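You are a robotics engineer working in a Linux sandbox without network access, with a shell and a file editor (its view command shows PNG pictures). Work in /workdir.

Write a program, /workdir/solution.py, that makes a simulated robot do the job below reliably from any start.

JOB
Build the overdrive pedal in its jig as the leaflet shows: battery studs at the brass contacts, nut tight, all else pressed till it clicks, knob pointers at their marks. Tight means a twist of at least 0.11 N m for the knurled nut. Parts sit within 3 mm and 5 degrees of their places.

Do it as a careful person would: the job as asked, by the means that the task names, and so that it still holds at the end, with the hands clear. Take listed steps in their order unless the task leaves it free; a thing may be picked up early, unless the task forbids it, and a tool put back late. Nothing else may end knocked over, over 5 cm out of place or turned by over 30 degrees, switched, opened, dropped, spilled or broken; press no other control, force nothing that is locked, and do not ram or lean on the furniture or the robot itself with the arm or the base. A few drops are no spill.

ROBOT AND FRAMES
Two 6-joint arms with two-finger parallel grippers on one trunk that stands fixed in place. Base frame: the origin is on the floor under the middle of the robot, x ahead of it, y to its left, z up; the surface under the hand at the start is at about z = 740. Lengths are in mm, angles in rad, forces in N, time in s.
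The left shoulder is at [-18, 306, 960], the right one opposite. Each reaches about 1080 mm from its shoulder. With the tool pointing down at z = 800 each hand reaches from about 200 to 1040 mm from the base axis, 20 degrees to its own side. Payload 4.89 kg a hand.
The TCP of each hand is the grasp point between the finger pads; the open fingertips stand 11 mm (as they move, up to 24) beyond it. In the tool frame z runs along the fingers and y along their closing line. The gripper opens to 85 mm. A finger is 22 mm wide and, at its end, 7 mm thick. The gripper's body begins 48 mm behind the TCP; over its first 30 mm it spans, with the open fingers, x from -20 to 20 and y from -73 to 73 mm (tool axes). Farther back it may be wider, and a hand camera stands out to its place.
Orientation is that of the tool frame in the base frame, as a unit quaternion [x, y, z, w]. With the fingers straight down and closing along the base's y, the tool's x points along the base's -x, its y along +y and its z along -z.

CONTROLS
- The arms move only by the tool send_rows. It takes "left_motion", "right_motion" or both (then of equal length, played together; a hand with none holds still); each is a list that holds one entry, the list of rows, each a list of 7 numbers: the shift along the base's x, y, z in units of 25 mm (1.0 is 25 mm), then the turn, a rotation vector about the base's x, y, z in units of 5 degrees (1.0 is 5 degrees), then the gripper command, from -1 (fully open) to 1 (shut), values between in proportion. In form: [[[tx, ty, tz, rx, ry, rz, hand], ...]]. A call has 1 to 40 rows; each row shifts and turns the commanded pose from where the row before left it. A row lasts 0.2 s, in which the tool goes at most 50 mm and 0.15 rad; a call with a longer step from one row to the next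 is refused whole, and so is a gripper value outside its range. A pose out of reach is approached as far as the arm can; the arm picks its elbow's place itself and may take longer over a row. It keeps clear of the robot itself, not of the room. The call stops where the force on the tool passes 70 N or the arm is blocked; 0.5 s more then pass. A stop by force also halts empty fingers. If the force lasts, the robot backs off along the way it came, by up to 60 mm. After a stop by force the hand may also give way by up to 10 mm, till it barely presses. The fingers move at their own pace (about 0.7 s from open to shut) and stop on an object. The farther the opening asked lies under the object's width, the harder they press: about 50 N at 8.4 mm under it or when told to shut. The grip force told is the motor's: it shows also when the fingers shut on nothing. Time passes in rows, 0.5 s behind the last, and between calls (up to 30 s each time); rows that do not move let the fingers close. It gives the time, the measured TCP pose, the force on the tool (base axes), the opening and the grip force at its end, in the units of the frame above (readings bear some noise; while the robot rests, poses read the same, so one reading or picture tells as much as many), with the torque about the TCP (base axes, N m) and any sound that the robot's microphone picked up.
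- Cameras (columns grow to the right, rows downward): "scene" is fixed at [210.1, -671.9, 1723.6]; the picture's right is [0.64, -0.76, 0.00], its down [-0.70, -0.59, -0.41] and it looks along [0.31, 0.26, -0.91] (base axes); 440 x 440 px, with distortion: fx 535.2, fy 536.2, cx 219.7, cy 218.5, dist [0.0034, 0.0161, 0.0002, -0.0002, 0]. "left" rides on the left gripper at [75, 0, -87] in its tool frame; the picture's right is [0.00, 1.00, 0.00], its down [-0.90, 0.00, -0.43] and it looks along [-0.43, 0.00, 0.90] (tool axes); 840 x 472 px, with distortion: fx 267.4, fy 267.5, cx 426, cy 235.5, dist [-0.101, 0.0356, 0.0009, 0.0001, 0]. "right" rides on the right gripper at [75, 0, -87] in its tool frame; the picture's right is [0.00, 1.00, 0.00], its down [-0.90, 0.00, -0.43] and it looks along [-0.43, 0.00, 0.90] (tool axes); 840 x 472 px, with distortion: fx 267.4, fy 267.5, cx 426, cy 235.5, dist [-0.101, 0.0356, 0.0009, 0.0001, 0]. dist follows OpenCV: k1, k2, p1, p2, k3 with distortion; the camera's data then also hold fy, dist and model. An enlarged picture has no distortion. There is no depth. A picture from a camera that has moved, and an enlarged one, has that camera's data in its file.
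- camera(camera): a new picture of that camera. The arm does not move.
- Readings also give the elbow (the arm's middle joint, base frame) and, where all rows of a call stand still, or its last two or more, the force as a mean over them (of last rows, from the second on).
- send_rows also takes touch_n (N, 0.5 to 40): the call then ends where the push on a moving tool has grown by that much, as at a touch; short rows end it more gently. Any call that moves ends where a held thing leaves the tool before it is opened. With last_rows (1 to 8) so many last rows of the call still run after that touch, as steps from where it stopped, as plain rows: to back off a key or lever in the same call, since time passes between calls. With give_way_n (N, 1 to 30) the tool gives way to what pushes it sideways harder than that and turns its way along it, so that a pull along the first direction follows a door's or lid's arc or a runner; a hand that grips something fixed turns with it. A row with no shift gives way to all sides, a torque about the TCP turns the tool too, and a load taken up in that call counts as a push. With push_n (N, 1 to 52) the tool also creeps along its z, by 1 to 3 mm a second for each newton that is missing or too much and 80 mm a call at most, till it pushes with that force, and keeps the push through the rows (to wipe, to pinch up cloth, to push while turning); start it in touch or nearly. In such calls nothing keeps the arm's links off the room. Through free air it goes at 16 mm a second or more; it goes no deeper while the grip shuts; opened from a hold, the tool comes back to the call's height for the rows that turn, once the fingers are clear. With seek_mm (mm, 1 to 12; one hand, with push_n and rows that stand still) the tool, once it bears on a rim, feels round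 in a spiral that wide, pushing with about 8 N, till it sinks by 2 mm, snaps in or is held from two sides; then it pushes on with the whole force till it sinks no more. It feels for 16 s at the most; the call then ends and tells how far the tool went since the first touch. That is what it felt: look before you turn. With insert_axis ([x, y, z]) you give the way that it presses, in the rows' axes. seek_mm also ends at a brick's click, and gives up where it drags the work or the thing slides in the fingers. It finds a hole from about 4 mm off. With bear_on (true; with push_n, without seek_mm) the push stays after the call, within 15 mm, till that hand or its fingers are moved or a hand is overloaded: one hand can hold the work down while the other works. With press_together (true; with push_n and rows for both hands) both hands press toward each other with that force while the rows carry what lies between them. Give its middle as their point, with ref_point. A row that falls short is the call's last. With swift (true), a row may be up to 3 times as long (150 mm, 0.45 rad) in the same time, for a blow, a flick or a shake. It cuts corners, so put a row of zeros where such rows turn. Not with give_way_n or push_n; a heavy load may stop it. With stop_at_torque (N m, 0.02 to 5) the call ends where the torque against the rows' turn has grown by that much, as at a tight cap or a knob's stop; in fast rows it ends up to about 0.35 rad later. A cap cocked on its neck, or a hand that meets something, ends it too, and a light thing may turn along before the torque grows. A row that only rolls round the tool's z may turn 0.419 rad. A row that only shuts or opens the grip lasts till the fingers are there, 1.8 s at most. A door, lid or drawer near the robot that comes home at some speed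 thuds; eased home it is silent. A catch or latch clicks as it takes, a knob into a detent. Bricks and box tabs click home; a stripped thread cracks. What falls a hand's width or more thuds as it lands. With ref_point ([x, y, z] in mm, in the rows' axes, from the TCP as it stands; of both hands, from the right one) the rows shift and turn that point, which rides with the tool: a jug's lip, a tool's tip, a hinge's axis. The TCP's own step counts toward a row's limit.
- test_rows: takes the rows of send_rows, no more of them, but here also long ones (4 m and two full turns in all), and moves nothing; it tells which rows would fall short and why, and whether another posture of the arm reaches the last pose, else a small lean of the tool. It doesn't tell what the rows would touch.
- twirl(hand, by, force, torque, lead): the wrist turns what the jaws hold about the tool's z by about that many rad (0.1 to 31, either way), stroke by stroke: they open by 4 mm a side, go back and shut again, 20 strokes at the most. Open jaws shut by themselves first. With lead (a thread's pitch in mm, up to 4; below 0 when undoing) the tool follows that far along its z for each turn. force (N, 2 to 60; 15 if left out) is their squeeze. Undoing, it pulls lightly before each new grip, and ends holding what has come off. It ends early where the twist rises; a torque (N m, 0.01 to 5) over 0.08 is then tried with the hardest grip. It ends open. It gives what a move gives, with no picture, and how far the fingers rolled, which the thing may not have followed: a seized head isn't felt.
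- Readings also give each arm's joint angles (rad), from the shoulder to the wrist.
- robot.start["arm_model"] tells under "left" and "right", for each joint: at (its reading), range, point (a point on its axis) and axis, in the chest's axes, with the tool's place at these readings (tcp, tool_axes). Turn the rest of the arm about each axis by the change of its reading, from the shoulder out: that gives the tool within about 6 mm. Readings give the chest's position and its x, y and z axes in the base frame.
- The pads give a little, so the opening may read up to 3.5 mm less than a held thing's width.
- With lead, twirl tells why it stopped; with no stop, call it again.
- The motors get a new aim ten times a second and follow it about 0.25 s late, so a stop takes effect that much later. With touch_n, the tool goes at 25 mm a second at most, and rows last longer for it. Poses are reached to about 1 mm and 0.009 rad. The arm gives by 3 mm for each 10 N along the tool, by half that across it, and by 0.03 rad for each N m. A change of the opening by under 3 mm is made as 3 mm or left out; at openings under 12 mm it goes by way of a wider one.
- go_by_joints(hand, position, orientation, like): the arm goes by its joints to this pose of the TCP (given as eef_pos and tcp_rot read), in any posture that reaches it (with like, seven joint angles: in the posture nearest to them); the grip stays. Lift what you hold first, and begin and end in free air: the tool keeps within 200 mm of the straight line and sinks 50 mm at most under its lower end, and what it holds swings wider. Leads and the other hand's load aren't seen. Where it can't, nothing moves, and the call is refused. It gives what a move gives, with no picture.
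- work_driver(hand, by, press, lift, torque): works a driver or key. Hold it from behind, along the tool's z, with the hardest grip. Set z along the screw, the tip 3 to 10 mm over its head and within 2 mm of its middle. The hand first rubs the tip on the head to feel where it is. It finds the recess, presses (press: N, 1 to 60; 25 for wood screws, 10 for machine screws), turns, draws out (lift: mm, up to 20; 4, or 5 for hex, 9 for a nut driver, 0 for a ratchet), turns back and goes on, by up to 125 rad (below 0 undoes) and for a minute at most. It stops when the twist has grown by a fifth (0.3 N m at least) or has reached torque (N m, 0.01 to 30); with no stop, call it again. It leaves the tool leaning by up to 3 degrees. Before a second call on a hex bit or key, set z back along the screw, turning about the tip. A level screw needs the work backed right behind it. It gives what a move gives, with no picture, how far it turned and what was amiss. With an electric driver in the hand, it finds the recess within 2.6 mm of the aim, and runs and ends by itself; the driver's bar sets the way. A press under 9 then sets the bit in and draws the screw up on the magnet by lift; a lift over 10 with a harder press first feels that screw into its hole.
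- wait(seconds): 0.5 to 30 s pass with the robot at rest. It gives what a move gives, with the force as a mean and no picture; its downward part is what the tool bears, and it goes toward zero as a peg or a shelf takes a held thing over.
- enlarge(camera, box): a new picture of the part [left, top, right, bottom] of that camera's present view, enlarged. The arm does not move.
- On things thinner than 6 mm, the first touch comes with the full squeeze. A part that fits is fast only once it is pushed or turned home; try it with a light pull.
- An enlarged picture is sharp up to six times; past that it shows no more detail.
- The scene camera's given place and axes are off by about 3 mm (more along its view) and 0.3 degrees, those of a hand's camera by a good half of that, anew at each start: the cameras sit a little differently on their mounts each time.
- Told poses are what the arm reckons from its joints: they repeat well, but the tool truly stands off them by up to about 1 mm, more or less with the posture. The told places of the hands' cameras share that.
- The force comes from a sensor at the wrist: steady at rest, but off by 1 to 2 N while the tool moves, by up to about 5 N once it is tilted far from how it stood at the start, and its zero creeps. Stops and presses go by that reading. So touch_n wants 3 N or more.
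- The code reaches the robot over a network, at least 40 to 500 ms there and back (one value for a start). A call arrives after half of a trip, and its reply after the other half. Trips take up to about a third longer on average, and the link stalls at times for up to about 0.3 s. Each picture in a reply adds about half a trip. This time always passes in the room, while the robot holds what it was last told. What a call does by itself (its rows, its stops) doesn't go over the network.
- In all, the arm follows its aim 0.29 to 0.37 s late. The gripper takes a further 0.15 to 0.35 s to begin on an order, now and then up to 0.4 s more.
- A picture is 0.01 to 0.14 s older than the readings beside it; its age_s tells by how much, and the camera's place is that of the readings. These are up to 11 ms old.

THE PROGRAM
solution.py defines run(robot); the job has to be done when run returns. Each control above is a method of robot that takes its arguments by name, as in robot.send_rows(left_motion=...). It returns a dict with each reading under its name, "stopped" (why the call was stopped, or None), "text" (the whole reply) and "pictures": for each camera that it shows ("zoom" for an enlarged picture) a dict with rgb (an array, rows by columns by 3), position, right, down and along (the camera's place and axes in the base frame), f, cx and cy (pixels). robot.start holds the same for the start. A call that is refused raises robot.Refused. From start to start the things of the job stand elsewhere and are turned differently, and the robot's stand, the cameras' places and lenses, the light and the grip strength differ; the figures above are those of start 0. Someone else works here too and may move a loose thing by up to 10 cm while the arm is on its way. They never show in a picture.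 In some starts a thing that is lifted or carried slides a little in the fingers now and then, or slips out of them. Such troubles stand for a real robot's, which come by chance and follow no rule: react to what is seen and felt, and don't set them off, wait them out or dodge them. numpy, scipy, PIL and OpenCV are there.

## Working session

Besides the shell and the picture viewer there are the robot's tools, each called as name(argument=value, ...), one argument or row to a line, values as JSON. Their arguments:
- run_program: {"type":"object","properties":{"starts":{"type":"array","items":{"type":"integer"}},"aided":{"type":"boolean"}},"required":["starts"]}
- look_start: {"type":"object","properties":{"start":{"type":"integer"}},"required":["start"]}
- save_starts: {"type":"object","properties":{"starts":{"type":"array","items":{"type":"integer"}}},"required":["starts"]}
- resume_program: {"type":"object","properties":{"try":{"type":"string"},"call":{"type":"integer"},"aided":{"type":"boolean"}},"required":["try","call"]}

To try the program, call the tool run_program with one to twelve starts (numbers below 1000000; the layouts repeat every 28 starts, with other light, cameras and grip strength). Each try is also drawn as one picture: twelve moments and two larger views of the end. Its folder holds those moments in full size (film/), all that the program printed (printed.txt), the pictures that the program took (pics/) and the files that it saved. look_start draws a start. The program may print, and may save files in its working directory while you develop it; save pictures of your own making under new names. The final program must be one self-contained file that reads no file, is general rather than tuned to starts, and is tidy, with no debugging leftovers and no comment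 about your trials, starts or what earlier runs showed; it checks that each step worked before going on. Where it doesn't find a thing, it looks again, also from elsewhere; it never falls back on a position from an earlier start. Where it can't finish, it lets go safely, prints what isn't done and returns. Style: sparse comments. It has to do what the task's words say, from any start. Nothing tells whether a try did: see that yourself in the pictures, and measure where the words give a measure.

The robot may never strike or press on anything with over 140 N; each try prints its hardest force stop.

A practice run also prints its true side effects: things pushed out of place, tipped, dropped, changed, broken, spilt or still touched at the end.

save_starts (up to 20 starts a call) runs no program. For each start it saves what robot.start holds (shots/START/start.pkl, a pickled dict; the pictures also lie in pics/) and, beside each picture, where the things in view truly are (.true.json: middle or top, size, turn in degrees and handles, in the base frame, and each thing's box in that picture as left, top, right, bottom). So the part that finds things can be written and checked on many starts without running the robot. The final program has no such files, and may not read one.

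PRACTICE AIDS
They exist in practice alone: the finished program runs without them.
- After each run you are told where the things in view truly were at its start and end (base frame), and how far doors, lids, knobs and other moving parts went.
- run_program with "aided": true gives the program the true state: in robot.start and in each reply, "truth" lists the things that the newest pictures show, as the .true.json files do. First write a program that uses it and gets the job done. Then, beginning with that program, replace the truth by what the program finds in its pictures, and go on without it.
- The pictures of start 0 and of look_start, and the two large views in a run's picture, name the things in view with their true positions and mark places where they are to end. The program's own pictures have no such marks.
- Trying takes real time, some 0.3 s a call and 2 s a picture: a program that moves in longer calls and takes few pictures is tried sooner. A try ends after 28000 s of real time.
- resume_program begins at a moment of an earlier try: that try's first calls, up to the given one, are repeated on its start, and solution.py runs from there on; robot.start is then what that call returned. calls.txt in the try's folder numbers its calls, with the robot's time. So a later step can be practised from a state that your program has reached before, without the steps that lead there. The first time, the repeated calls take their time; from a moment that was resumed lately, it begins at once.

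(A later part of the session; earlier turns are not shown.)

run_program(
  starts=[0,2,4,5,6,8,9,11,12,14,16,19],
  aided=true,
)

```text
start 0: the program ran to its end; ended at 44 s after 39 calls; force stops 0; side effects: none; picture: runs/014_start0/film.png
truly, at the start (base frame, mm): block battery middle [463.0, -104.0, 759.0], turned -81.0 degrees; circuit board middle [387.0, -255.0, 772.0], turned -102.0 degrees; amplifier chip middle [387.0, -319.0, 755.0], turned -177.0 degrees; pedal cover middle [391.0, -409.0, 765.0], turned -165.0 degrees; knurled nut middle [469.0, -572.0, 755.0], turned -180.0 degrees; foot switch cap middle [597.0, -733.0, 757.0], turned 104.0 degrees; red knob middle [566.0, -641.0, 759.0], turned 105.0 degrees; yellow knob middle [533.0, -724.0, 759.0], turned -20.0 degrees; blue knob middle [643.0, -629.0, 748.0], turned 94.0 degrees; yellow kids t-shirt middle [712.0, 27.0, 767.0], its own corners (two of the hem, then the upper outer ends) [[643.0, 43.0, 741.0], [778.0, 137.0, 747.0], [788.0, 1.0, 742.0], [710.0, 14.0, 741.0]], the middle of its top edge [774.0, -1.0, 746.0], 20% lying open; pedal base plate middle [516.0, -421.0, 760.0], turned -90.0 degrees; pedal kit board middle [496.0, -421.0, 749.0], turned -90.0 degrees
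truly, at the end (base frame, mm): block battery middle [463.0, -104.0, 759.0], turned -81.0 degrees; circuit board middle [387.0, -255.0, 772.0], turned -102.0 degrees; amplifier chip middle [387.0, -319.0, 755.0], turned -177.0 degrees; pedal cover middle [391.0, -409.0, 765.0], turned -165.0 degrees; knurled nut middle [469.0, -572.0, 755.0], turned -180.0 degrees; foot switch cap middle [597.0, -733.0, 757.0], turned 104.0 degrees; red knob middle [566.0, -641.0, 759.0], turned 105.0 degrees; yellow knob middle [533.0, -724.0, 759.0], turned -20.0 degrees; blue knob middle [643.0, -629.0, 748.0], turned 94.0 degrees; pedal kit board middle [496.0, -421.0, 749.0], turned -90.0 degrees; pedal base plate middle [516.0, -421.0, 760.0], turned -90.0 degrees; pedal leaflet middle [784.0, -488.0, 873.0], turned -95.0 degrees
[751.0, 760.0]} | 85.1 41.8
PIC part amplifier chip {'name': 'amplifier chip', 'centre': [387.0, -319.0, 755.0], 'size': [20.0, 9.0, 9.0], 'yaw': -177.0, 'tilt': 0, 'foot_top_z': [751.0, 760.0]} | 85.1 44.0
TRUTH {'block battery': {'name': 'block battery', 'centre': [463.0, -104.0, 759.0], 'size': [46.0, 26.0, 17.0], 'yaw': -81.0, 'tilt': 0, 'foot_top_z': [751.0, 768.0]}, 'circuit board': {'name': 'circuit board', 'centre': [387.0, -255.0, 772.0], 'size': [46.0, 81.0, 43.0], 'yaw': -102.0, 'tilt': 0, 'foot_top_z': [751.0, 794.0]}, 'amplifier chip': {'name': 'amplifier chip', 'centre': [387.0, -319.0, 755.0], 'size': [20.0, 9.0, 9.0], 'yaw': -177.0, 'tilt': 0, 'foot_top_z': [751.0, 760.0]}, 'pedal cover': {'name': 'pedal cover', 'centre': [391.0, -409.0, 765.0], 'size': [56.0, 126.0, 28.0], 'yaw': -165.0, 'tilt': 0, 'foot_top_z': [751.0, 779.0]}, 'knurled nut': {'name': 'knurled nut', 'centre': [469.0, -572.0, 755.0], 'size': [25.0, 25.0, 9.0], 'yaw': -180.0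, 'tilt': 0, 'foot_top_z': [751.0, 760.0]}, 'foot switch cap': {'name': 'foot switch cap', 'centre': [597.0, -733.0, 757.0], 'size': [21.0, 21.0, 12.0], 'yaw': 104.0, 'tilt': 0, 'foot_top_z': [751.0, 763.0]}, 'red knob': {'name': 'red knob', 'centre': [566.0, -641.0, 759.0], 'size': [16.0, 16.0, 16.0], 'yaw': 105.0, 'tilt': 0, 'foot_top_z': [751.0, 767.0]}, 'yellow knob': {'name': 'yellow knob', 'centre': [533.0, -724.0, 759.0], 'size': [16.0, 16.0, 16.0], 'yaw': -20.0, 'tilt': 0, 'foot_top_z': [751.0, 767.0]}, 'blue knob': {'name': 'blue knob', 'centre': [643.0, -629.0, 748.0], 'size': [16.0, 16.0, 16.0], 'yaw': 94.0, 'tilt': 90, 'foot_top_z': [738.0, 758.0]}, 'yellow kids t-shirt': {'name': 'yellow kids t-shirt', 'centre': [712.0, 27.0, 767.0], 'corners': [[603.0, 30.0, 743.0], [780.0, -80.0, 784.0], [846.0, 6.0, 746.0], [678.0, 153.0, 745.0]], 'top_z': 827.0, 'own_corners': [[643.0, 43.0, 741.0], [778.0, 137.0, 747.0], [788.0, 1.0, 742.0], [710.0, 14.0, 741.0]], 'lies_open': 0.2, 'neck': [774.0, -1.0, 746.0]}, 'pedal base plate': {'name': 'pedal base plate', 'centre': [516.0, -421.0, 760.0], 'size': [56.0, 126.0, 18.0], 'yaw': -90.0, 'tilt': 0, 'foot_top_z': [751.0, 769.0]}, 'pedal kit board': {'name': 'pedal kit board', 'centre': [496.0, -421.0, 749.0], 'size': [660.0, 250.0, 18.0], 'yaw': -90.0, 'tilt': 0, 'foot_top_z': [740.0, 758.0]}, 'pedal leaflet': {'name': 'pedal leaflet', 'centre': [784.0, -488.0, 873.0], 'size': [420.0, 193.0, 265.0], 'yaw': -95.0, 'tilt': 0, 'foot_top_z': [740.0, 1005.0]}}

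start 2: the program ran to its end; ended at 52 s after 43 calls; force stops 0; side effects: none; picture: runs/014_start2/film.png
truly, at the start (base frame, mm): block battery middle [467.0, -225.0, 759.0], turned 95.0 degrees; circuit board middle [543.0, -288.0, 779.0], turned 143.0 degrees; amplifier chip middle [548.0, -372.0, 755.0], turned -163.0 degrees; pedal cover middle [411.0, -467.0, 763.0], turned -164.0 degrees; knurled nut middle [429.0, -646.0, 755.0], turned -170.0 degrees; foot switch cap middle [634.0, -723.0, 757.0], turned -39.0 degrees; red knob middle [503.0, -522.0, 759.0], turned -65.0 degrees; yellow knob middle [556.0, -691.0, 759.0], turned -130.0 degrees; blue knob middle [578.0, -544.0, 759.0], turned -161.0 degrees; pedal base plate middle [566.0, -421.0, 760.0], turned -90.0 degrees; pedal kit board middle [546.0, -421.0, 749.0], turned -90.0 degrees; pedal leaflet middle [849.0, -377.0, 873.0], turned -72.0 degrees; yellow kids t-shirt middle [762.0, 27.0, 767.0], its own corners (two of the hem, then the upper outer ends) [[693.0, 43.0, 741.0], [828.0, 137.0, 747.0], [838.0, 1.0, 742.0], [760.0, 14.0, 741.0]], the middle of its top edge [824.0, -1.0, 746.0], 20% lying open
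truly, at the end (base frame, mm): block battery middle [467.0, -225.0, 759.0], turned 95.0 degrees; circuit board middle [543.0, -288.0, 779.0], turned 143.0 degrees; amplifier chip middle [548.0, -372.0, 755.0], turned -163.0 degrees; pedal cover middle [411.0, -467.0, 763.0], turned -164.0 degrees; knurled nut middle [429.0, -646.0, 755.0], turned -170.0 degrees; foot switch cap middle [634.0, -723.0, 757.0], turned -39.0 degrees; red knob middle [503.0, -522.0, 759.0], turned -65.0 degrees; yellow knob middle [556.0, -691.0, 759.0], turned -130.0 degrees; blue knob middle [578.0, -544.0, 759.0], turned -161.0 degrees; pedal kit board middle [546.0, -421.0, 749.0], turned -90.0 degrees; pedal base plate middle [566.0, -421.0, 760.0], turned -90.0 degrees; pedal leaflet middle [849.0, -377.0, 873.0], turned -72.0 degrees
 [751.0, 768.0]} | 85.2 49.5
PIC part block battery {'name': 'block battery', 'centre': [467.0, -225.0, 759.0], 'size': [46.0, 26.0, 17.0], 'yaw': 95.0, 'tilt': 0, 'foot_top_z': [751.0, 768.0]} | 85.2 51.6
TRUTH {'block battery': {'name': 'block battery', 'centre': [467.0, -225.0, 759.0], 'size': [46.0, 26.0, 17.0], 'yaw': 95.0, 'tilt': 0, 'foot_top_z': [751.0, 768.0]}, 'circuit board': {'name': 'circuit board', 'centre': [543.0, -288.0, 779.0], 'size': [46.0, 81.0, 43.0], 'yaw': 143.0, 'tilt': 9, 'foot_top_z': [751.0, 807.0]}, 'amplifier chip': {'name': 'amplifier chip', 'centre': [548.0, -372.0, 755.0], 'size': [20.0, 9.0, 9.0], 'yaw': -163.0, 'tilt': 0, 'foot_top_z': [751.0, 760.0]}, 'pedal cover': {'name': 'pedal cover', 'centre': [411.0, -467.0, 763.0], 'size': [56.0, 126.0, 28.0], 'yaw': -164.0, 'tilt': 12, 'foot_top_z': [740.0, 785.0]}, 'knurled nut': {'name': 'knurled nut', 'centre': [429.0, -646.0, 755.0], 'size': [25.0, 25.0, 9.0], 'yaw': -170.0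, 'tilt': 0, 'foot_top_z': [751.0, 760.0]}, 'foot switch cap': {'name': 'foot switch cap', 'centre': [634.0, -723.0, 757.0], 'size': [21.0, 21.0, 12.0], 'yaw': -39.0, 'tilt': 0, 'foot_top_z': [751.0, 763.0]}, 'red knob': {'name': 'red knob', 'centre': [503.0, -522.0, 759.0], 'size': [16.0, 16.0, 16.0], 'yaw': -65.0, 'tilt': 0, 'foot_top_z': [751.0, 767.0]}, 'yellow knob': {'name': 'yellow knob', 'centre': [556.0, -691.0, 759.0], 'size': [16.0, 16.0, 16.0], 'yaw': -130.0, 'tilt': 0, 'foot_top_z': [751.0, 767.0]}, 'blue knob': {'name': 'blue knob', 'centre': [578.0, -544.0, 759.0], 'size': [16.0, 16.0, 16.0], 'yaw': -161.0, 'tilt': 0, 'foot_top_z': [751.0, 767.0]}, 'pedal base plate': {'name': 'pedal base plate', 'centre': [566.0, -421.0, 760.0], 'size': [56.0, 126.0, 18.0], 'yaw': -90.0, 'tilt': 0, 'foot_top_z': [751.0, 769.0]}, 'pedal kit board': {'name': 'pedal kit board', 'centre': [546.0, -421.0, 749.0], 'size': [660.0, 250.0, 18.0], 'yaw': -90.0, 'tilt': 0, 'foot_top_z': [740.0, 758.0]}, 'pedal leaflet': {'name': 'pedal leaflet', 'centre': [849.0, -377.0, 873.0], 'size': [420.0, 193.0, 265.0], 'yaw': -72.0, 'tilt': 0, 'foot_top_z': [740.0, 1005.0]}, 'yellow kids t-shirt': {'name': 'yellow kids t-shirt', 'centre': [762.0, 27.0, 767.0], 'corners': [[653.0, 30.0, 743.0], [830.0, -80.0, 784.0], [896.0, 6.0, 746.0], [728.0, 153.0, 745.0]], 'top_z': 827.0, 'own_corners': [[693.0, 43.0, 741.0], [828.0, 137.0, 747.0], [838.0, 1.0, 742.0], [760.0, 14.0, 741.0]], 'lies_open': 0.2, 'neck': [824.0, -1.0, 746.0]}}

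start 4: the program ran to its end; ended at 52 s after 43 calls; force stops 0; side effects: none; picture: runs/014_start4/film.png
truly, at the start (base frame, mm): block battery middle [508.0, 136.0, 759.0], turned -70.0 degrees; circuit board middle [697.0, 101.0, 778.0], turned -7.0 degrees; amplifier chip middle [683.0, -213.0, 744.0], turned -52.0 degrees; pedal cover middle [864.0, -120.0, 765.0], turned -49.0 degrees; knurled nut middle [761.0, -184.0, 755.0], turned -136.0 degrees; foot switch cap middle [998.0, -234.0, 757.0], turned -104.0 degrees; red knob middle [909.0, -219.0, 759.0], turned -88.0 degrees; yellow knob middle [956.0, -222.0, 759.0], turned 163.0 degrees; blue knob middle [1000.0, -70.0, 748.0], turned 141.0 degrees; pedal base plate middle [769.0, -39.0, 760.0], turned -45.0 degrees; pedal kit board middle [754.0, -53.0, 749.0], turned -45.0 degrees; yellow kids t-shirt middle [591.0, 417.0, 767.0], its own corners (two of the hem, then the upper outer ends) [[531.0, 379.0, 741.0], [559.0, 541.0, 747.0], [663.0, 452.0, 742.0], [599.0, 406.0, 741.0]], the middle of its top edge [654.0, 441.0, 746.0], 20% lying open; pedal leaflet middle [947.0, 169.0, 873.0], turned -39.0 degrees
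truly, at the end (base frame, mm): block battery middle [508.0, 136.0, 759.0], turned -70.0 degrees; circuit board middle [697.0, 101.0, 778.0], turned -7.0 degrees; amplifier chip middle [683.0, -213.0, 744.0], turned -52.0 degrees; pedal cover middle [864.0, -120.0, 765.0], turned -49.0 degrees; knurled nut middle [761.0, -184.0, 755.0], turned -136.0 degrees; foot switch cap middle [998.0, -234.0, 757.0], turned -104.0 degrees; red knob middle [909.0, -219.0, 759.0], turned -88.0 degrees; yellow knob middle [956.0, -222.0, 759.0], turned 163.0 degrees; blue knob middle [1000.0, -70.0, 748.0], turned 141.0 degrees; pedal base plate middle [769.0, -39.0, 760.0], turned -45.0 degrees; pedal kit board middle [754.0, -53.0, 749.0], turned -45.0 degrees; pedal leaflet middle [947.0, 169.0, 873.0], turned -39.0 degrees; yellow kids t-shirt middle [591.0, 417.0, 767.0], its own corners (two of the hem, then the upper outer ends) [[531.0, 379.0, 741.0], [559.0, 541.0, 747.0], [663.0, 452.0, 742.0], [599.0, 406.0, 741.0]], the middle of its top edge [654.0, 441.0, 746.0], 20% lying open
751.0, 806.0]} | 85.2 49.2
PIC part circuit board {'name': 'circuit board', 'centre': [697.0, 101.0, 778.0], 'size': [46.0, 81.0, 43.0], 'yaw': -7.0, 'tilt': 7, 'foot_top_z': [751.0, 806.0]} | 85.2 52.2
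TRUTH {'block battery': {'name': 'block battery', 'centre': [508.0, 136.0, 759.0], 'size': [46.0, 26.0, 17.0], 'yaw': -70.0, 'tilt': 0, 'foot_top_z': [751.0, 768.0]}, 'circuit board': {'name': 'circuit board', 'centre': [697.0, 101.0, 778.0], 'size': [46.0, 81.0, 43.0], 'yaw': -7.0, 'tilt': 7, 'foot_top_z': [751.0, 806.0]}, 'amplifier chip': {'name': 'amplifier chip', 'centre': [683.0, -213.0, 744.0], 'size': [20.0, 9.0, 9.0], 'yaw': -52.0, 'tilt': 90, 'foot_top_z': [740.0, 749.0]}, 'pedal cover': {'name': 'pedal cover', 'centre': [864.0, -120.0, 765.0], 'size': [56.0, 126.0, 28.0], 'yaw': -49.0, 'tilt': 0, 'foot_top_z': [751.0, 779.0]}, 'knurled nut': {'name': 'knurled nut', 'centre': [761.0, -184.0, 755.0], 'size': [25.0, 25.0, 9.0], 'yaw': -136.0, 'tilt': 0, 'foot_top_z': [751.0, 760.0]}, 'foot switch cap': {'name': 'foot switch cap', 'centre': [998.0, -234.0, 757.0], 'size': [21.0, 21.0, 12.0], 'yaw': -104.0, 'tilt': 0, 'foot_top_z': [751.0, 763.0]}, 'red knob': {'name': 'red knob', 'centre': [909.0, -219.0, 759.0], 'size': [16.0, 16.0, 16.0], 'yaw': -88.0, 'tilt': 0, 'foot_top_z': [751.0, 767.0]}, 'yellow knob': {'name': 'yellow knob', 'centre': [956.0, -222.0, 759.0], 'size': [16.0, 16.0, 16.0], 'yaw': 163.0, 'tilt': 0, 'foot_top_z': [751.0, 767.0]}, 'blue knob': {'name': 'blue knob', 'centre': [1000.0, -70.0, 748.0], 'size': [16.0, 16.0, 16.0], 'yaw': 141.0, 'tilt': 180, 'foot_top_z': [740.0, 756.0]}, 'pedal base plate': {'name': 'pedal base plate', 'centre': [769.0, -39.0, 760.0], 'size': [56.0, 126.0, 18.0], 'yaw': -45.0, 'tilt': 0, 'foot_top_z': [751.0, 769.0]}, 'pedal kit board': {'name': 'pedal kit board', 'centre': [754.0, -53.0, 749.0], 'size': [660.0, 250.0, 18.0], 'yaw': -45.0, 'tilt': 0, 'foot_top_z': [740.0, 758.0]}, 'yellow kids t-shirt': {'name': 'yellow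 kids t-shirt', 'centre': [591.0, 417.0, 767.0], 'corners': [[511.0, 341.0, 743.0], [714.0, 389.0, 784.0], [700.0, 496.0, 746.0], [478.0, 481.0, 745.0]], 'top_z': 827.0, 'own_corners': [[531.0, 379.0, 741.0], [559.0, 541.0, 747.0], [663.0, 452.0, 742.0], [599.0, 406.0, 741.0]], 'lies_open': 0.2, 'neck': [654.0, 441.0, 746.0]}, 'pedal leaflet': {'name': 'pedal leaflet', 'centre': [947.0, 169.0, 873.0], 'size': [420.0, 193.0, 265.0], 'yaw': -39.0, 'tilt': 0, 'foot_top_z': [740.0, 1005.0]}}

start 5: the program crashed; ended at 18 s after 17 calls; force stops 0; side effects: none; picture: runs/014_start5/film.png
truly, at the start (base frame, mm): block battery middle [453.0, -137.0, 757.0], turned -107.0 degrees; circuit board middle [381.0, -226.0, 772.0], turned 28.0 degrees; amplifier chip middle [452.0, -662.0, 755.0], turned 45.0 degrees; pedal cover middle [597.0, -616.0, 765.0], turned 146.0 degrees; knurled nut middle [368.0, -662.0, 752.0], turned 24.0 degrees; foot switch cap middle [445.0, -771.0, 757.0], turned 8.0 degrees; red knob middle [486.0, -624.0, 759.0], turned 83.0 degrees; yellow knob middle [494.0, -723.0, 759.0], turned 47.0 degrees; blue knob middle [512.0, -584.0, 759.0], turned -132.0 degrees; yellow kids t-shirt middle [712.0, -23.0, 767.0], its own corners (two of the hem, then the upper outer ends) [[643.0, -7.0, 741.0], [778.0, 87.0, 747.0], [788.0, -49.0, 742.0], [710.0, -36.0, 741.0]], the middle of its top edge [774.0, -51.0, 746.0], 20% lying open; pedal base plate middle [516.0, -471.0, 760.0], turned -90.0 degrees; pedal kit board middle [496.0, -471.0, 749.0], turned -90.0 degrees
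truly, at the end (base frame, mm): block battery middle [453.0, -137.0, 757.0], turned -107.0 degrees; circuit board middle [381.0, -226.0, 772.0], turned 28.0 degrees; amplifier chip middle [452.0, -662.0, 755.0], turned 45.0 degrees; pedal cover middle [597.0, -616.0, 765.0], turned 146.0 degrees; knurled nut middle [368.0, -662.0, 752.0], turned 24.0 degrees; foot switch cap middle [445.0, -771.0, 757.0], turned 8.0 degrees; red knob middle [486.0, -624.0, 759.0], turned 83.0 degrees; yellow knob middle [494.0, -723.0, 759.0], turned 47.0 degrees; blue knob middle [512.0, -584.0, 759.0], turned -132.0 degrees; pedal base plate middle [516.0, -471.0, 760.0], turned -90.0 degrees; pedal kit board middle [496.0, -471.0, 749.0], turned -90.0 degrees
PIC wide | 85.2 6.5
PIC tile | 85.2 6.5
PIC tile | 85.2 6.5
PIC tile | 85.2 6.5
PIC tile | 85.2 6.5
PIC tile | 85.2 6.5
PIC tile | 85.2 6.5
PIC wide | 85.2 13.5
PIC tile | 85.2 13.5
PIC tile | 85.2 13.5
PIC tile | 85.2 13.5
PIC tile | 85.2 13.5
PIC tile | 85.2 13.5
PIC tile | 85.2 13.5
Traceback (most recent call last):
  File "solution.py", line 788, in run
    t=TR['pedal leaflet']; B.leaflet=flat(*t['centre'][:2],740,t['yaw']*DEG)
      ~~^^^^^^^^^^^^^^^^^
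KeyError: 'pedal leaflet'

start 6: the program crashed; ended at 12 s after 17 calls; force stops 0; side effects: none; picture: runs/014_start6/film.png
truly, at the start (base frame, mm): block battery middle [573.0, -249.0, 759.0], turned 28.0 degrees; circuit board middle [468.0, -273.0, 772.0], turned -12.0 degrees; amplifier chip middle [365.0, -330.0, 744.0], turned -86.0 degrees; pedal cover middle [526.0, -546.0, 765.0], turned -94.0 degrees; knurled nut middle [415.0, -562.0, 755.0], turned 140.0 degrees; foot switch cap middle [519.0, -760.0, 750.0], turned -165.0 degrees; red knob middle [506.0, -631.0, 759.0], turned -62.0 degrees; yellow knob middle [575.0, -690.0, 759.0], turned -12.0 degrees; blue knob middle [592.0, -604.0, 759.0], turned -21.0 degrees; pedal kit board middle [496.0, -421.0, 749.0], turned -90.0 degrees; pedal base plate middle [516.0, -421.0, 760.0], turned -90.0 degrees; yellow kids t-shirt middle [712.0, 27.0, 767.0], its own corners (two of the hem, then the upper outer ends) [[643.0, 43.0, 741.0], [778.0, 137.0, 747.0], [788.0, 1.0, 742.0], [710.0, 14.0, 741.0]], the middle of its top edge [774.0, -1.0, 746.0], 20% lying open
truly, at the end (base frame, mm): block battery middle [573.0, -249.0, 759.0], turned 28.0 degrees; circuit board middle [468.0, -273.0, 772.0], turned -12.0 degrees; amplifier chip middle [365.0, -330.0, 744.0], turned -86.0 degrees; pedal cover middle [526.0, -546.0, 765.0], turned -94.0 degrees; knurled nut middle [415.0, -562.0, 755.0], turned 140.0 degrees; foot switch cap middle [519.0, -760.0, 750.0], turned -165.0 degrees; red knob middle [506.0, -631.0, 759.0], turned -62.0 degrees; yellow knob middle [575.0, -690.0, 759.0], turned -12.0 degrees; blue knob middle [592.0, -604.0, 759.0], turned -21.0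 degrees; pedal base plate middle [516.0, -421.0, 760.0], turned -90.0 degrees; pedal kit board middle [496.0, -421.0, 749.0], turned -90.0 degrees
PIC wide | 85.3 6.8
PIC tile | 85.3 6.8
PIC tile | 85.3 6.8
PIC tile | 85.3 6.8
PIC tile | 85.3 6.8
PIC tile | 85.3 6.8
PIC tile | 85.3 6.8
PIC wide | 85.3 10.7
PIC tile | 85.3 10.7
PIC tile | 85.3 10.7
PIC tile | 85.3 10.7
PIC tile | 85.3 10.7
PIC tile | 85.3 10.7
PIC tile | 85.3 10.7
Traceback (most recent call last):
  File "solution.py", line 788, in run
    t=TR['pedal leaflet']; B.leaflet=flat(*t['centre'][:2],740,t['yaw']*DEG)
      ~~^^^^^^^^^^^^^^^^^
KeyError: 'pedal leaflet'

start 8: the program ran to its end; ended at 73 s after 51 calls; force stops 0; side effects: none; picture: runs/014_start8/film.png
truly, at the start (base frame, mm): block battery middle [534.0, -264.0, 759.0], turned 81.0 degrees; circuit board middle [475.0, -393.0, 777.0], turned -154.0 degrees; amplifier chip middle [455.0, -570.0, 755.0], turned 155.0 degrees; pedal cover middle [535.0, -646.0, 765.0], turned -98.0 degrees; knurled nut middle [415.0, -675.0, 755.0], turned -33.0 degrees; foot switch cap middle [463.0, -879.0, 746.0], turned -128.0 degrees; red knob middle [547.0, -717.0, 759.0], turned 94.0 degrees; yellow knob middle [519.0, -834.0, 759.0], turned -53.0 degrees; blue knob middle [599.0, -758.0, 759.0], turned -112.0 degrees; yellow kids t-shirt middle [712.0, -73.0, 767.0], its own corners (two of the hem, then the upper outer ends) [[643.0, -57.0, 741.0], [778.0, 37.0, 747.0], [789.0, -99.0, 742.0], [710.0, -86.0, 741.0]], the middle of its top edge [774.0, -101.0, 746.0], 20% lying open; pedal base plate middle [516.0, -521.0, 760.0], turned -90.0 degrees; pedal kit board middle [496.0, -521.0, 749.0], turned -90.0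 degrees; pedal leaflet middle [791.0, -494.0, 873.0], turned -76.0 degrees
truly, at the end (base frame, mm): block battery middle [534.0, -264.0, 759.0], turned 81.0 degrees; circuit board middle [475.0, -393.0, 777.0], turned -154.0 degrees; amplifier chip middle [455.0, -570.0, 755.0], turned 155.0 degrees; pedal cover middle [535.0, -646.0, 765.0], turned -98.0 degrees; knurled nut middle [415.0, -675.0, 755.0], turned -33.0 degrees; foot switch cap middle [463.0, -879.0, 746.0], turned -128.0 degrees; red knob middle [547.0, -717.0, 759.0], turned 94.0 degrees; yellow knob middle [519.0, -834.0, 759.0], turned -53.0 degrees; blue knob middle [599.0, -758.0, 759.0], turned -112.0 degrees; pedal base plate middle [516.0, -521.0, 760.0], turned -90.0 degrees; pedal kit board middle [496.0, -521.0, 749.0], turned -90.0 degrees; pedal leaflet middle [791.0, -494.0, 873.0], turned -76.0 degrees
803.0]} | 85.3 68.6
PIC part circuit board {'name': 'circuit board', 'centre': [475.0, -393.0, 777.0], 'size': [46.0, 81.0, 43.0], 'yaw': -154.0, 'tilt': 7, 'foot_top_z': [751.0, 803.0]} | 85.3 71.9
TRUTH {'block battery': {'name': 'block battery', 'centre': [534.0, -264.0, 759.0], 'size': [46.0, 26.0, 17.0], 'yaw': 81.0, 'tilt': 0, 'foot_top_z': [751.0, 768.0]}, 'circuit board': {'name': 'circuit board', 'centre': [475.0, -393.0, 777.0], 'size': [46.0, 81.0, 43.0], 'yaw': -154.0, 'tilt': 7, 'foot_top_z': [751.0, 803.0]}, 'amplifier chip': {'name': 'amplifier chip', 'centre': [455.0, -570.0, 755.0], 'size': [20.0, 9.0, 9.0], 'yaw': 155.0, 'tilt': 0, 'foot_top_z': [751.0, 760.0]}, 'pedal cover': {'name': 'pedal cover', 'centre': [535.0, -646.0, 765.0], 'size': [56.0, 126.0, 28.0], 'yaw': -98.0, 'tilt': 0, 'foot_top_z': [751.0, 779.0]}, 'knurled nut': {'name': 'knurled nut', 'centre':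 [415.0, -675.0, 755.0], 'size': [25.0, 25.0, 9.0], 'yaw': -33.0, 'tilt': 0, 'foot_top_z': [751.0, 760.0]}, 'foot switch cap': {'name': 'foot switch cap', 'centre': [463.0, -879.0, 746.0], 'size': [21.0, 21.0, 12.0], 'yaw': -128.0, 'tilt': 180, 'foot_top_z': [740.0, 752.0]}, 'red knob': {'name': 'red knob', 'centre': [547.0, -717.0, 759.0], 'size': [16.0, 16.0, 16.0], 'yaw': 94.0, 'tilt': 0, 'foot_top_z': [751.0, 767.0]}, 'yellow knob': {'name': 'yellow knob', 'centre': [519.0, -834.0, 759.0], 'size': [16.0, 16.0, 16.0], 'yaw': -53.0, 'tilt': 0, 'foot_top_z': [751.0, 767.0]}, 'blue knob': {'name': 'blue knob', 'centre': [599.0, -758.0, 759.0], 'size': [16.0, 16.0, 16.0], 'yaw': -112.0, 'tilt': 0, 'foot_top_z': [751.0, 767.0]}, 'yellow kids t-shirt': {'name': 'yellow kids t-shirt', 'centre': [712.0, -73.0, 767.0], 'corners': [[603.0, -70.0, 743.0], [780.0, -180.0, 784.0], [846.0, -94.0, 746.0], [678.0, 53.0, 745.0]], 'top_z': 827.0, 'own_corners': [[643.0, -57.0, 741.0], [778.0, 37.0, 747.0], [789.0, -99.0, 742.0], [710.0, -86.0, 741.0]], 'lies_open': 0.2, 'neck': [774.0, -101.0, 746.0]}, 'pedal base plate': {'name': 'pedal base plate', 'centre': [516.0, -521.0, 760.0], 'size': [56.0, 126.0, 18.0], 'yaw': -90.0, 'tilt': 0, 'foot_top_z': [751.0, 769.0]}, 'pedal kit board': {'name': 'pedal kit board', 'centre': [496.0, -521.0, 749.0], 'size': [660.0, 250.0, 18.0], 'yaw': -90.0, 'tilt': 0, 'foot_top_z': [740.0, 758.0]}, 'pedal leaflet': {'name': 'pedal leaflet', 'centre': [791.0, -494.0, 873.0], 'size': [420.0, 193.0, 265.0], 'yaw': -76.0, 'tilt': 0, 'foot_top_z': [740.0, 1005.0]}}

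start 9: the program ran to its end; ended at 34 s after 35 calls; force stops 0; side effects: none; picture: runs/014_start9/film.png
truly, at the start (base frame, mm): block battery middle [422.0, -210.0, 759.0], turned 123.0 degrees; circuit board middle [369.0, -287.0, 772.0], turned -76.0 degrees; amplifier chip middle [503.0, -423.0, 755.0], turned -80.0 degrees; pedal cover middle [430.0, -628.0, 765.0], turned 77.0 degrees; knurled nut middle [346.0, -750.0, 744.0], turned -81.0 degrees; foot switch cap middle [578.0, -864.0, 746.0], turned 117.0 degrees; red knob middle [536.0, -656.0, 759.0], turned -128.0 degrees; yellow knob middle [550.0, -797.0, 759.0], turned 80.0 degrees; blue knob middle [584.0, -638.0, 759.0], turned 36.0 degrees; yellow kids t-shirt middle [712.0, -73.0, 767.0], its own corners (two of the hem, then the upper outer ends) [[643.0, -57.0, 741.0], [778.0, 37.0, 747.0], [789.0, -99.0, 742.0], [710.0, -86.0, 741.0]], the middle of its top edge [774.0, -101.0, 746.0], 20% lying open; pedal kit board middle [496.0, -521.0, 749.0], turned -90.0 degrees; pedal base plate middle [516.0, -521.0, 760.0], turned -90.0 degrees
truly, at the end (base frame, mm): block battery middle [422.0, -210.0, 759.0], turned 123.0 degrees; circuit board middle [369.0, -287.0, 772.0], turned -76.0 degrees; amplifier chip middle [503.0, -423.0, 755.0], turned -80.0 degrees; pedal cover middle [430.0, -628.0, 765.0], turned 77.0 degrees; knurled nut middle [346.0, -750.0, 744.0], turned -81.0 degrees; foot switch cap middle [578.0, -864.0, 746.0], turned 117.0 degrees; red knob middle [536.0, -656.0, 759.0], turned -128.0 degrees; yellow knob middle [550.0, -797.0, 759.0], turned 80.0 degrees; blue knob middle [584.0, -638.0, 759.0], turned 36.0 degrees; pedal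 kit board middle [496.0, -521.0, 749.0], turned -90.0 degrees; pedal base plate middle [516.0, -521.0, 760.0], turned -90.0 degrees; pedal leaflet middle [772.0, -441.0, 873.0], turned -81.0 degrees
, 804.0]} | 85.3 32.4
PIC part circuit board {'name': 'circuit board', 'centre': [369.0, -287.0, 772.0], 'size': [46.0, 81.0, 43.0], 'yaw': -76.0, 'tilt': 14, 'foot_top_z': [740.0, 804.0]} | 85.3 34.2
TRUTH {'block battery': {'name': 'block battery', 'centre': [422.0, -210.0, 759.0], 'size': [46.0, 26.0, 17.0], 'yaw': 123.0, 'tilt': 0, 'foot_top_z': [751.0, 768.0]}, 'circuit board': {'name': 'circuit board', 'centre': [369.0, -287.0, 772.0], 'size': [46.0, 81.0, 43.0], 'yaw': -76.0, 'tilt': 14, 'foot_top_z': [740.0, 804.0]}, 'amplifier chip': {'name': 'amplifier chip', 'centre': [503.0, -423.0, 755.0], 'size': [20.0, 9.0, 9.0], 'yaw': -80.0, 'tilt': 0, 'foot_top_z': [751.0, 760.0]}, 'pedal cover': {'name': 'pedal cover', 'centre': [430.0, -628.0, 765.0], 'size': [56.0, 126.0, 28.0], 'yaw': 77.0, 'tilt': 0, 'foot_top_z': [751.0, 779.0]}, 'knurled nut': {'name': 'knurled nut', 'centre': [346.0, -750.0, 744.0], 'size': [25.0, 25.0, 9.0], 'yaw': -81.0, 'tilt': 180, 'foot_top_z': [740.0, 749.0]}, 'foot switch cap': {'name': 'foot switch cap', 'centre': [578.0, -864.0, 746.0], 'size': [21.0, 21.0, 12.0], 'yaw': 117.0, 'tilt': 0, 'foot_top_z': [740.0, 752.0]}, 'red knob': {'name': 'red knob', 'centre': [536.0, -656.0, 759.0], 'size': [16.0, 16.0, 16.0], 'yaw': -128.0, 'tilt': 0, 'foot_top_z': [751.0, 767.0]}, 'yellow knob': {'name': 'yellow knob', 'centre': [550.0, -797.0, 759.0], 'size': [16.0, 16.0, 16.0], 'yaw': 80.0, 'tilt': 0, 'foot_top_z': [751.0, 767.0]}, 'blue knob': {'name': 'blue knob', 'centre': [584.0, -638.0, 759.0], 'size': [16.0, 16.0, 16.0], 'yaw': 36.0, 'tilt': 0,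 'foot_top_z': [751.0, 767.0]}, 'yellow kids t-shirt': {'name': 'yellow kids t-shirt', 'centre': [712.0, -73.0, 767.0], 'corners': [[603.0, -70.0, 743.0], [780.0, -180.0, 784.0], [846.0, -94.0, 746.0], [678.0, 53.0, 745.0]], 'top_z': 827.0, 'own_corners': [[643.0, -57.0, 741.0], [778.0, 37.0, 747.0], [789.0, -99.0, 742.0], [710.0, -86.0, 741.0]], 'lies_open': 0.2, 'neck': [774.0, -101.0, 746.0]}, 'pedal kit board': {'name': 'pedal kit board', 'centre': [496.0, -521.0, 749.0], 'size': [660.0, 250.0, 18.0], 'yaw': -90.0, 'tilt': 0, 'foot_top_z': [740.0, 758.0]}, 'pedal base plate': {'name': 'pedal base plate', 'centre': [516.0, -521.0, 760.0], 'size': [56.0, 126.0, 18.0], 'yaw': -90.0, 'tilt': 0, 'foot_top_z': [751.0, 769.0]}, 'pedal leaflet': {'name': 'pedal leaflet', 'centre': [772.0, -441.0, 873.0], 'size': [420.0, 193.0, 265.0], 'yaw': -81.0, 'tilt': 0, 'foot_top_z': [740.0, 1005.0]}}

start 11: the program ran to its end; ended at 37 s after 35 calls; force stops 0; side effects: none; picture: runs/014_start11/film.png
truly, at the start (base frame, mm): block battery middle [568.0, 293.0, 759.0], turned -95.0 degrees; circuit board middle [510.0, 149.0, 771.0], turned -81.0 degrees; amplifier chip middle [620.0, 78.0, 755.0], turned 9.0 degrees; pedal cover middle [882.0, 57.0, 765.0], turned 50.0 degrees; knurled nut middle [867.0, -72.0, 755.0], turned 40.0 degrees; foot switch cap middle [839.0, -206.0, 746.0], turned -151.0 degrees; red knob middle [845.0, 11.0, 759.0], turned 26.0 degrees; yellow knob middle [937.0, -107.0, 759.0], turned -172.0 degrees; blue knob middle [977.0, -28.0, 759.0], turned 19.0 degrees; yellow kids t-shirt middle [591.0, 558.0, 767.0], its own corners (two of the hem, then the upper outer ends) [[531.0, 520.0, 741.0], [559.0, 682.0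, 747.0], [663.0, 593.0, 742.0], [599.0, 547.0, 741.0]], the middle of its top edge [654.0, 582.0, 746.0], 20% lying open; pedal leaflet middle [1010.0, 264.0, 873.0], turned -38.0 degrees; pedal base plate middle [769.0, 103.0, 760.0], turned -45.0 degrees; pedal kit board middle [754.0, 88.0, 749.0], turned -45.0 degrees
truly, at the end (base frame, mm): block battery middle [568.0, 293.0, 759.0], turned -95.0 degrees; circuit board middle [510.0, 149.0, 771.0], turned -81.0 degrees; amplifier chip middle [620.0, 78.0, 755.0], turned 9.0 degrees; pedal cover middle [882.0, 57.0, 765.0], turned 50.0 degrees; knurled nut middle [867.0, -72.0, 755.0], turned 40.0 degrees; foot switch cap middle [839.0, -206.0, 746.0], turned -151.0 degrees; red knob middle [845.0, 11.0, 759.0], turned 26.0 degrees; yellow knob middle [937.0, -107.0, 759.0], turned -172.0 degrees; blue knob middle [977.0, -28.0, 759.0], turned 19.0 degrees; pedal kit board middle [754.0, 88.0, 749.0], turned -45.0 degrees; pedal base plate middle [769.0, 103.0, 760.0], turned -45.0 degrees; pedal leaflet middle [1010.0, 264.0, 873.0], turned -38.0 degrees
t_top_z': [740.0, 803.0]} | 85.1 35.0
PIC part circuit board {'name': 'circuit board', 'centre': [510.0, 149.0, 771.0], 'size': [46.0, 81.0, 43.0], 'yaw': -81.0, 'tilt': 13, 'foot_top_z': [740.0, 803.0]} | 85.1 37.0
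TRUTH {'block battery': {'name': 'block battery', 'centre': [568.0, 293.0, 759.0], 'size': [46.0, 26.0, 17.0], 'yaw': -95.0, 'tilt': 0, 'foot_top_z': [751.0, 768.0]}, 'circuit board': {'name': 'circuit board', 'centre': [510.0, 149.0, 771.0], 'size': [46.0, 81.0, 43.0], 'yaw': -81.0, 'tilt': 13, 'foot_top_z': [740.0, 803.0]}, 'amplifier chip': {'name': 'amplifier chip', 'centre': [620.0, 78.0, 755.0], 'size': [20.0, 9.0, 9.0], 'yaw': 9.0, 'tilt': 0, 'foot_top_z': [751.0, 760.0]}, 'pedal cover': {'name': 'pedal cover', 'centre': [882.0, 57.0, 765.0], 'size': [56.0, 126.0, 28.0], 'yaw': 50.0, 'tilt': 0, 'foot_top_z': [751.0, 779.0]}, 'knurled nut': {'name': 'knurled nut', 'centre': [867.0, -72.0, 755.0], 'size': [25.0, 25.0, 9.0], 'yaw': 40.0, 'tilt': 0, 'foot_top_z': [751.0, 760.0]}, 'foot switch cap': {'name': 'foot switch cap', 'centre': [839.0, -206.0, 746.0], 'size': [21.0, 21.0, 12.0], 'yaw': -151.0, 'tilt': 180, 'foot_top_z': [740.0, 752.0]}, 'red knob': {'name': 'red knob', 'centre': [845.0, 11.0, 759.0], 'size': [16.0, 16.0, 16.0], 'yaw': 26.0, 'tilt': 0, 'foot_top_z': [751.0, 767.0]}, 'yellow knob': {'name': 'yellow knob', 'centre': [937.0, -107.0, 759.0], 'size': [16.0, 16.0, 16.0], 'yaw': -172.0, 'tilt': 0, 'foot_top_z': [751.0, 767.0]}, 'blue knob': {'name': 'blue knob', 'centre': [977.0, -28.0, 759.0], 'size': [16.0, 16.0, 16.0], 'yaw': 19.0, 'tilt': 0, 'foot_top_z': [751.0, 767.0]}, 'yellow kids t-shirt': {'name': 'yellow kids t-shirt', 'centre': [591.0, 558.0, 767.0], 'corners': [[511.0, 483.0, 743.0], [714.0, 531.0, 784.0], [700.0, 637.0, 746.0], [478.0, 623.0, 745.0]], 'top_z': 827.0, 'own_corners': [[531.0, 520.0, 741.0], [559.0, 682.0, 747.0], [663.0, 593.0, 742.0], [599.0, 547.0, 741.0]], 'lies_open': 0.2, 'neck': [654.0, 582.0, 746.0]}, 'pedal leaflet':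 {'name': 'pedal leaflet', 'centre': [1010.0, 264.0, 873.0], 'size': [420.0, 193.0, 265.0], 'yaw': -38.0, 'tilt': 0, 'foot_top_z': [740.0, 1005.0]}, 'pedal base plate': {'name': 'pedal base plate', 'centre': [769.0, 103.0, 760.0], 'size': [56.0, 126.0, 18.0], 'yaw': -45.0, 'tilt': 0, 'foot_top_z': [751.0, 769.0]}, 'pedal kit board': {'name': 'pedal kit board', 'centre': [754.0, 88.0, 749.0], 'size': [660.0, 250.0, 18.0], 'yaw': -45.0, 'tilt': 0, 'foot_top_z': [740.0, 758.0]}}

start 12: the program ran to its end; ended at 75 s after 47 calls; force stops 0; side effects: none; picture: runs/014_start12/film.png
truly, at the start (base frame, mm): block battery middle [359.0, 290.0, 759.0], turned 42.0 degrees; circuit board middle [336.0, 193.0, 772.0], turned 85.0 degrees; amplifier chip middle [308.0, 12.0, 744.0], turned -179.0 degrees; pedal cover middle [580.0, -106.0, 762.0], turned -2.0 degrees; knurled nut middle [309.0, -175.0, 752.0], turned -87.0 degrees; foot switch cap middle [585.0, -295.0, 746.0], turned 161.0 degrees; red knob middle [413.0, -231.0, 759.0], turned 162.0 degrees; yellow knob middle [465.0, -324.0, 759.0], turned -118.0 degrees; blue knob middle [505.0, -257.0, 759.0], turned 53.0 degrees; pedal leaflet middle [736.0, -24.0, 873.0], turned -94.0 degrees; pedal base plate middle [466.0, -21.0, 760.0], turned -90.0 degrees; yellow kids t-shirt middle [662.0, 427.0, 767.0], its own corners (two of the hem, then the upper outer ends) [[593.0, 442.0, 741.0], [728.0, 537.0, 747.0], [738.0, 400.0, 742.0], [660.0, 414.0, 741.0]], the middle of its top edge [724.0, 399.0, 746.0], 20% lying open; pedal kit board middle [446.0, -21.0, 749.0], turned -90.0 degrees
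truly, at the end (base frame, mm): block battery middle [359.0, 290.0, 759.0], turned 42.0 degrees; circuit board middle [336.0, 193.0, 772.0], turned 85.0 degrees; amplifier chip middle [308.0, 12.0, 744.0], turned -179.0 degrees; pedal cover middle [580.0, -106.0, 762.0], turned -2.0 degrees; knurled nut middle [309.0, -175.0, 752.0], turned -87.0 degrees; foot switch cap middle [585.0, -295.0, 746.0], turned 161.0 degrees; red knob middle [413.0, -231.0, 759.0], turned 162.0 degrees; yellow knob middle [465.0, -324.0, 759.0], turned -118.0 degrees; blue knob middle [505.0, -257.0, 759.0], turned 53.0 degrees; pedal kit board middle [446.0, -21.0, 749.0], turned -90.0 degrees; pedal base plate middle [466.0, -21.0, 760.0], turned -90.0 degrees; yellow kids t-shirt middle [662.0, 427.0, 767.0], its own corners (two of the hem, then the upper outer ends) [[593.0, 442.0, 741.0], [728.0, 537.0, 747.0], [738.0, 400.0, 742.0], [660.0, 414.0, 741.0]], the middle of its top edge [724.0, 399.0, 746.0], 20% lying open; pedal leaflet middle [736.0, -24.0, 873.0], turned -94.0 degrees
z': [751.0, 768.0]} | 85.1 71.2
PIC part block battery {'name': 'block battery', 'centre': [359.0, 290.0, 759.0], 'size': [46.0, 26.0, 17.0], 'yaw': 42.0, 'tilt': 0, 'foot_top_z': [751.0, 768.0]} | 85.1 74.3
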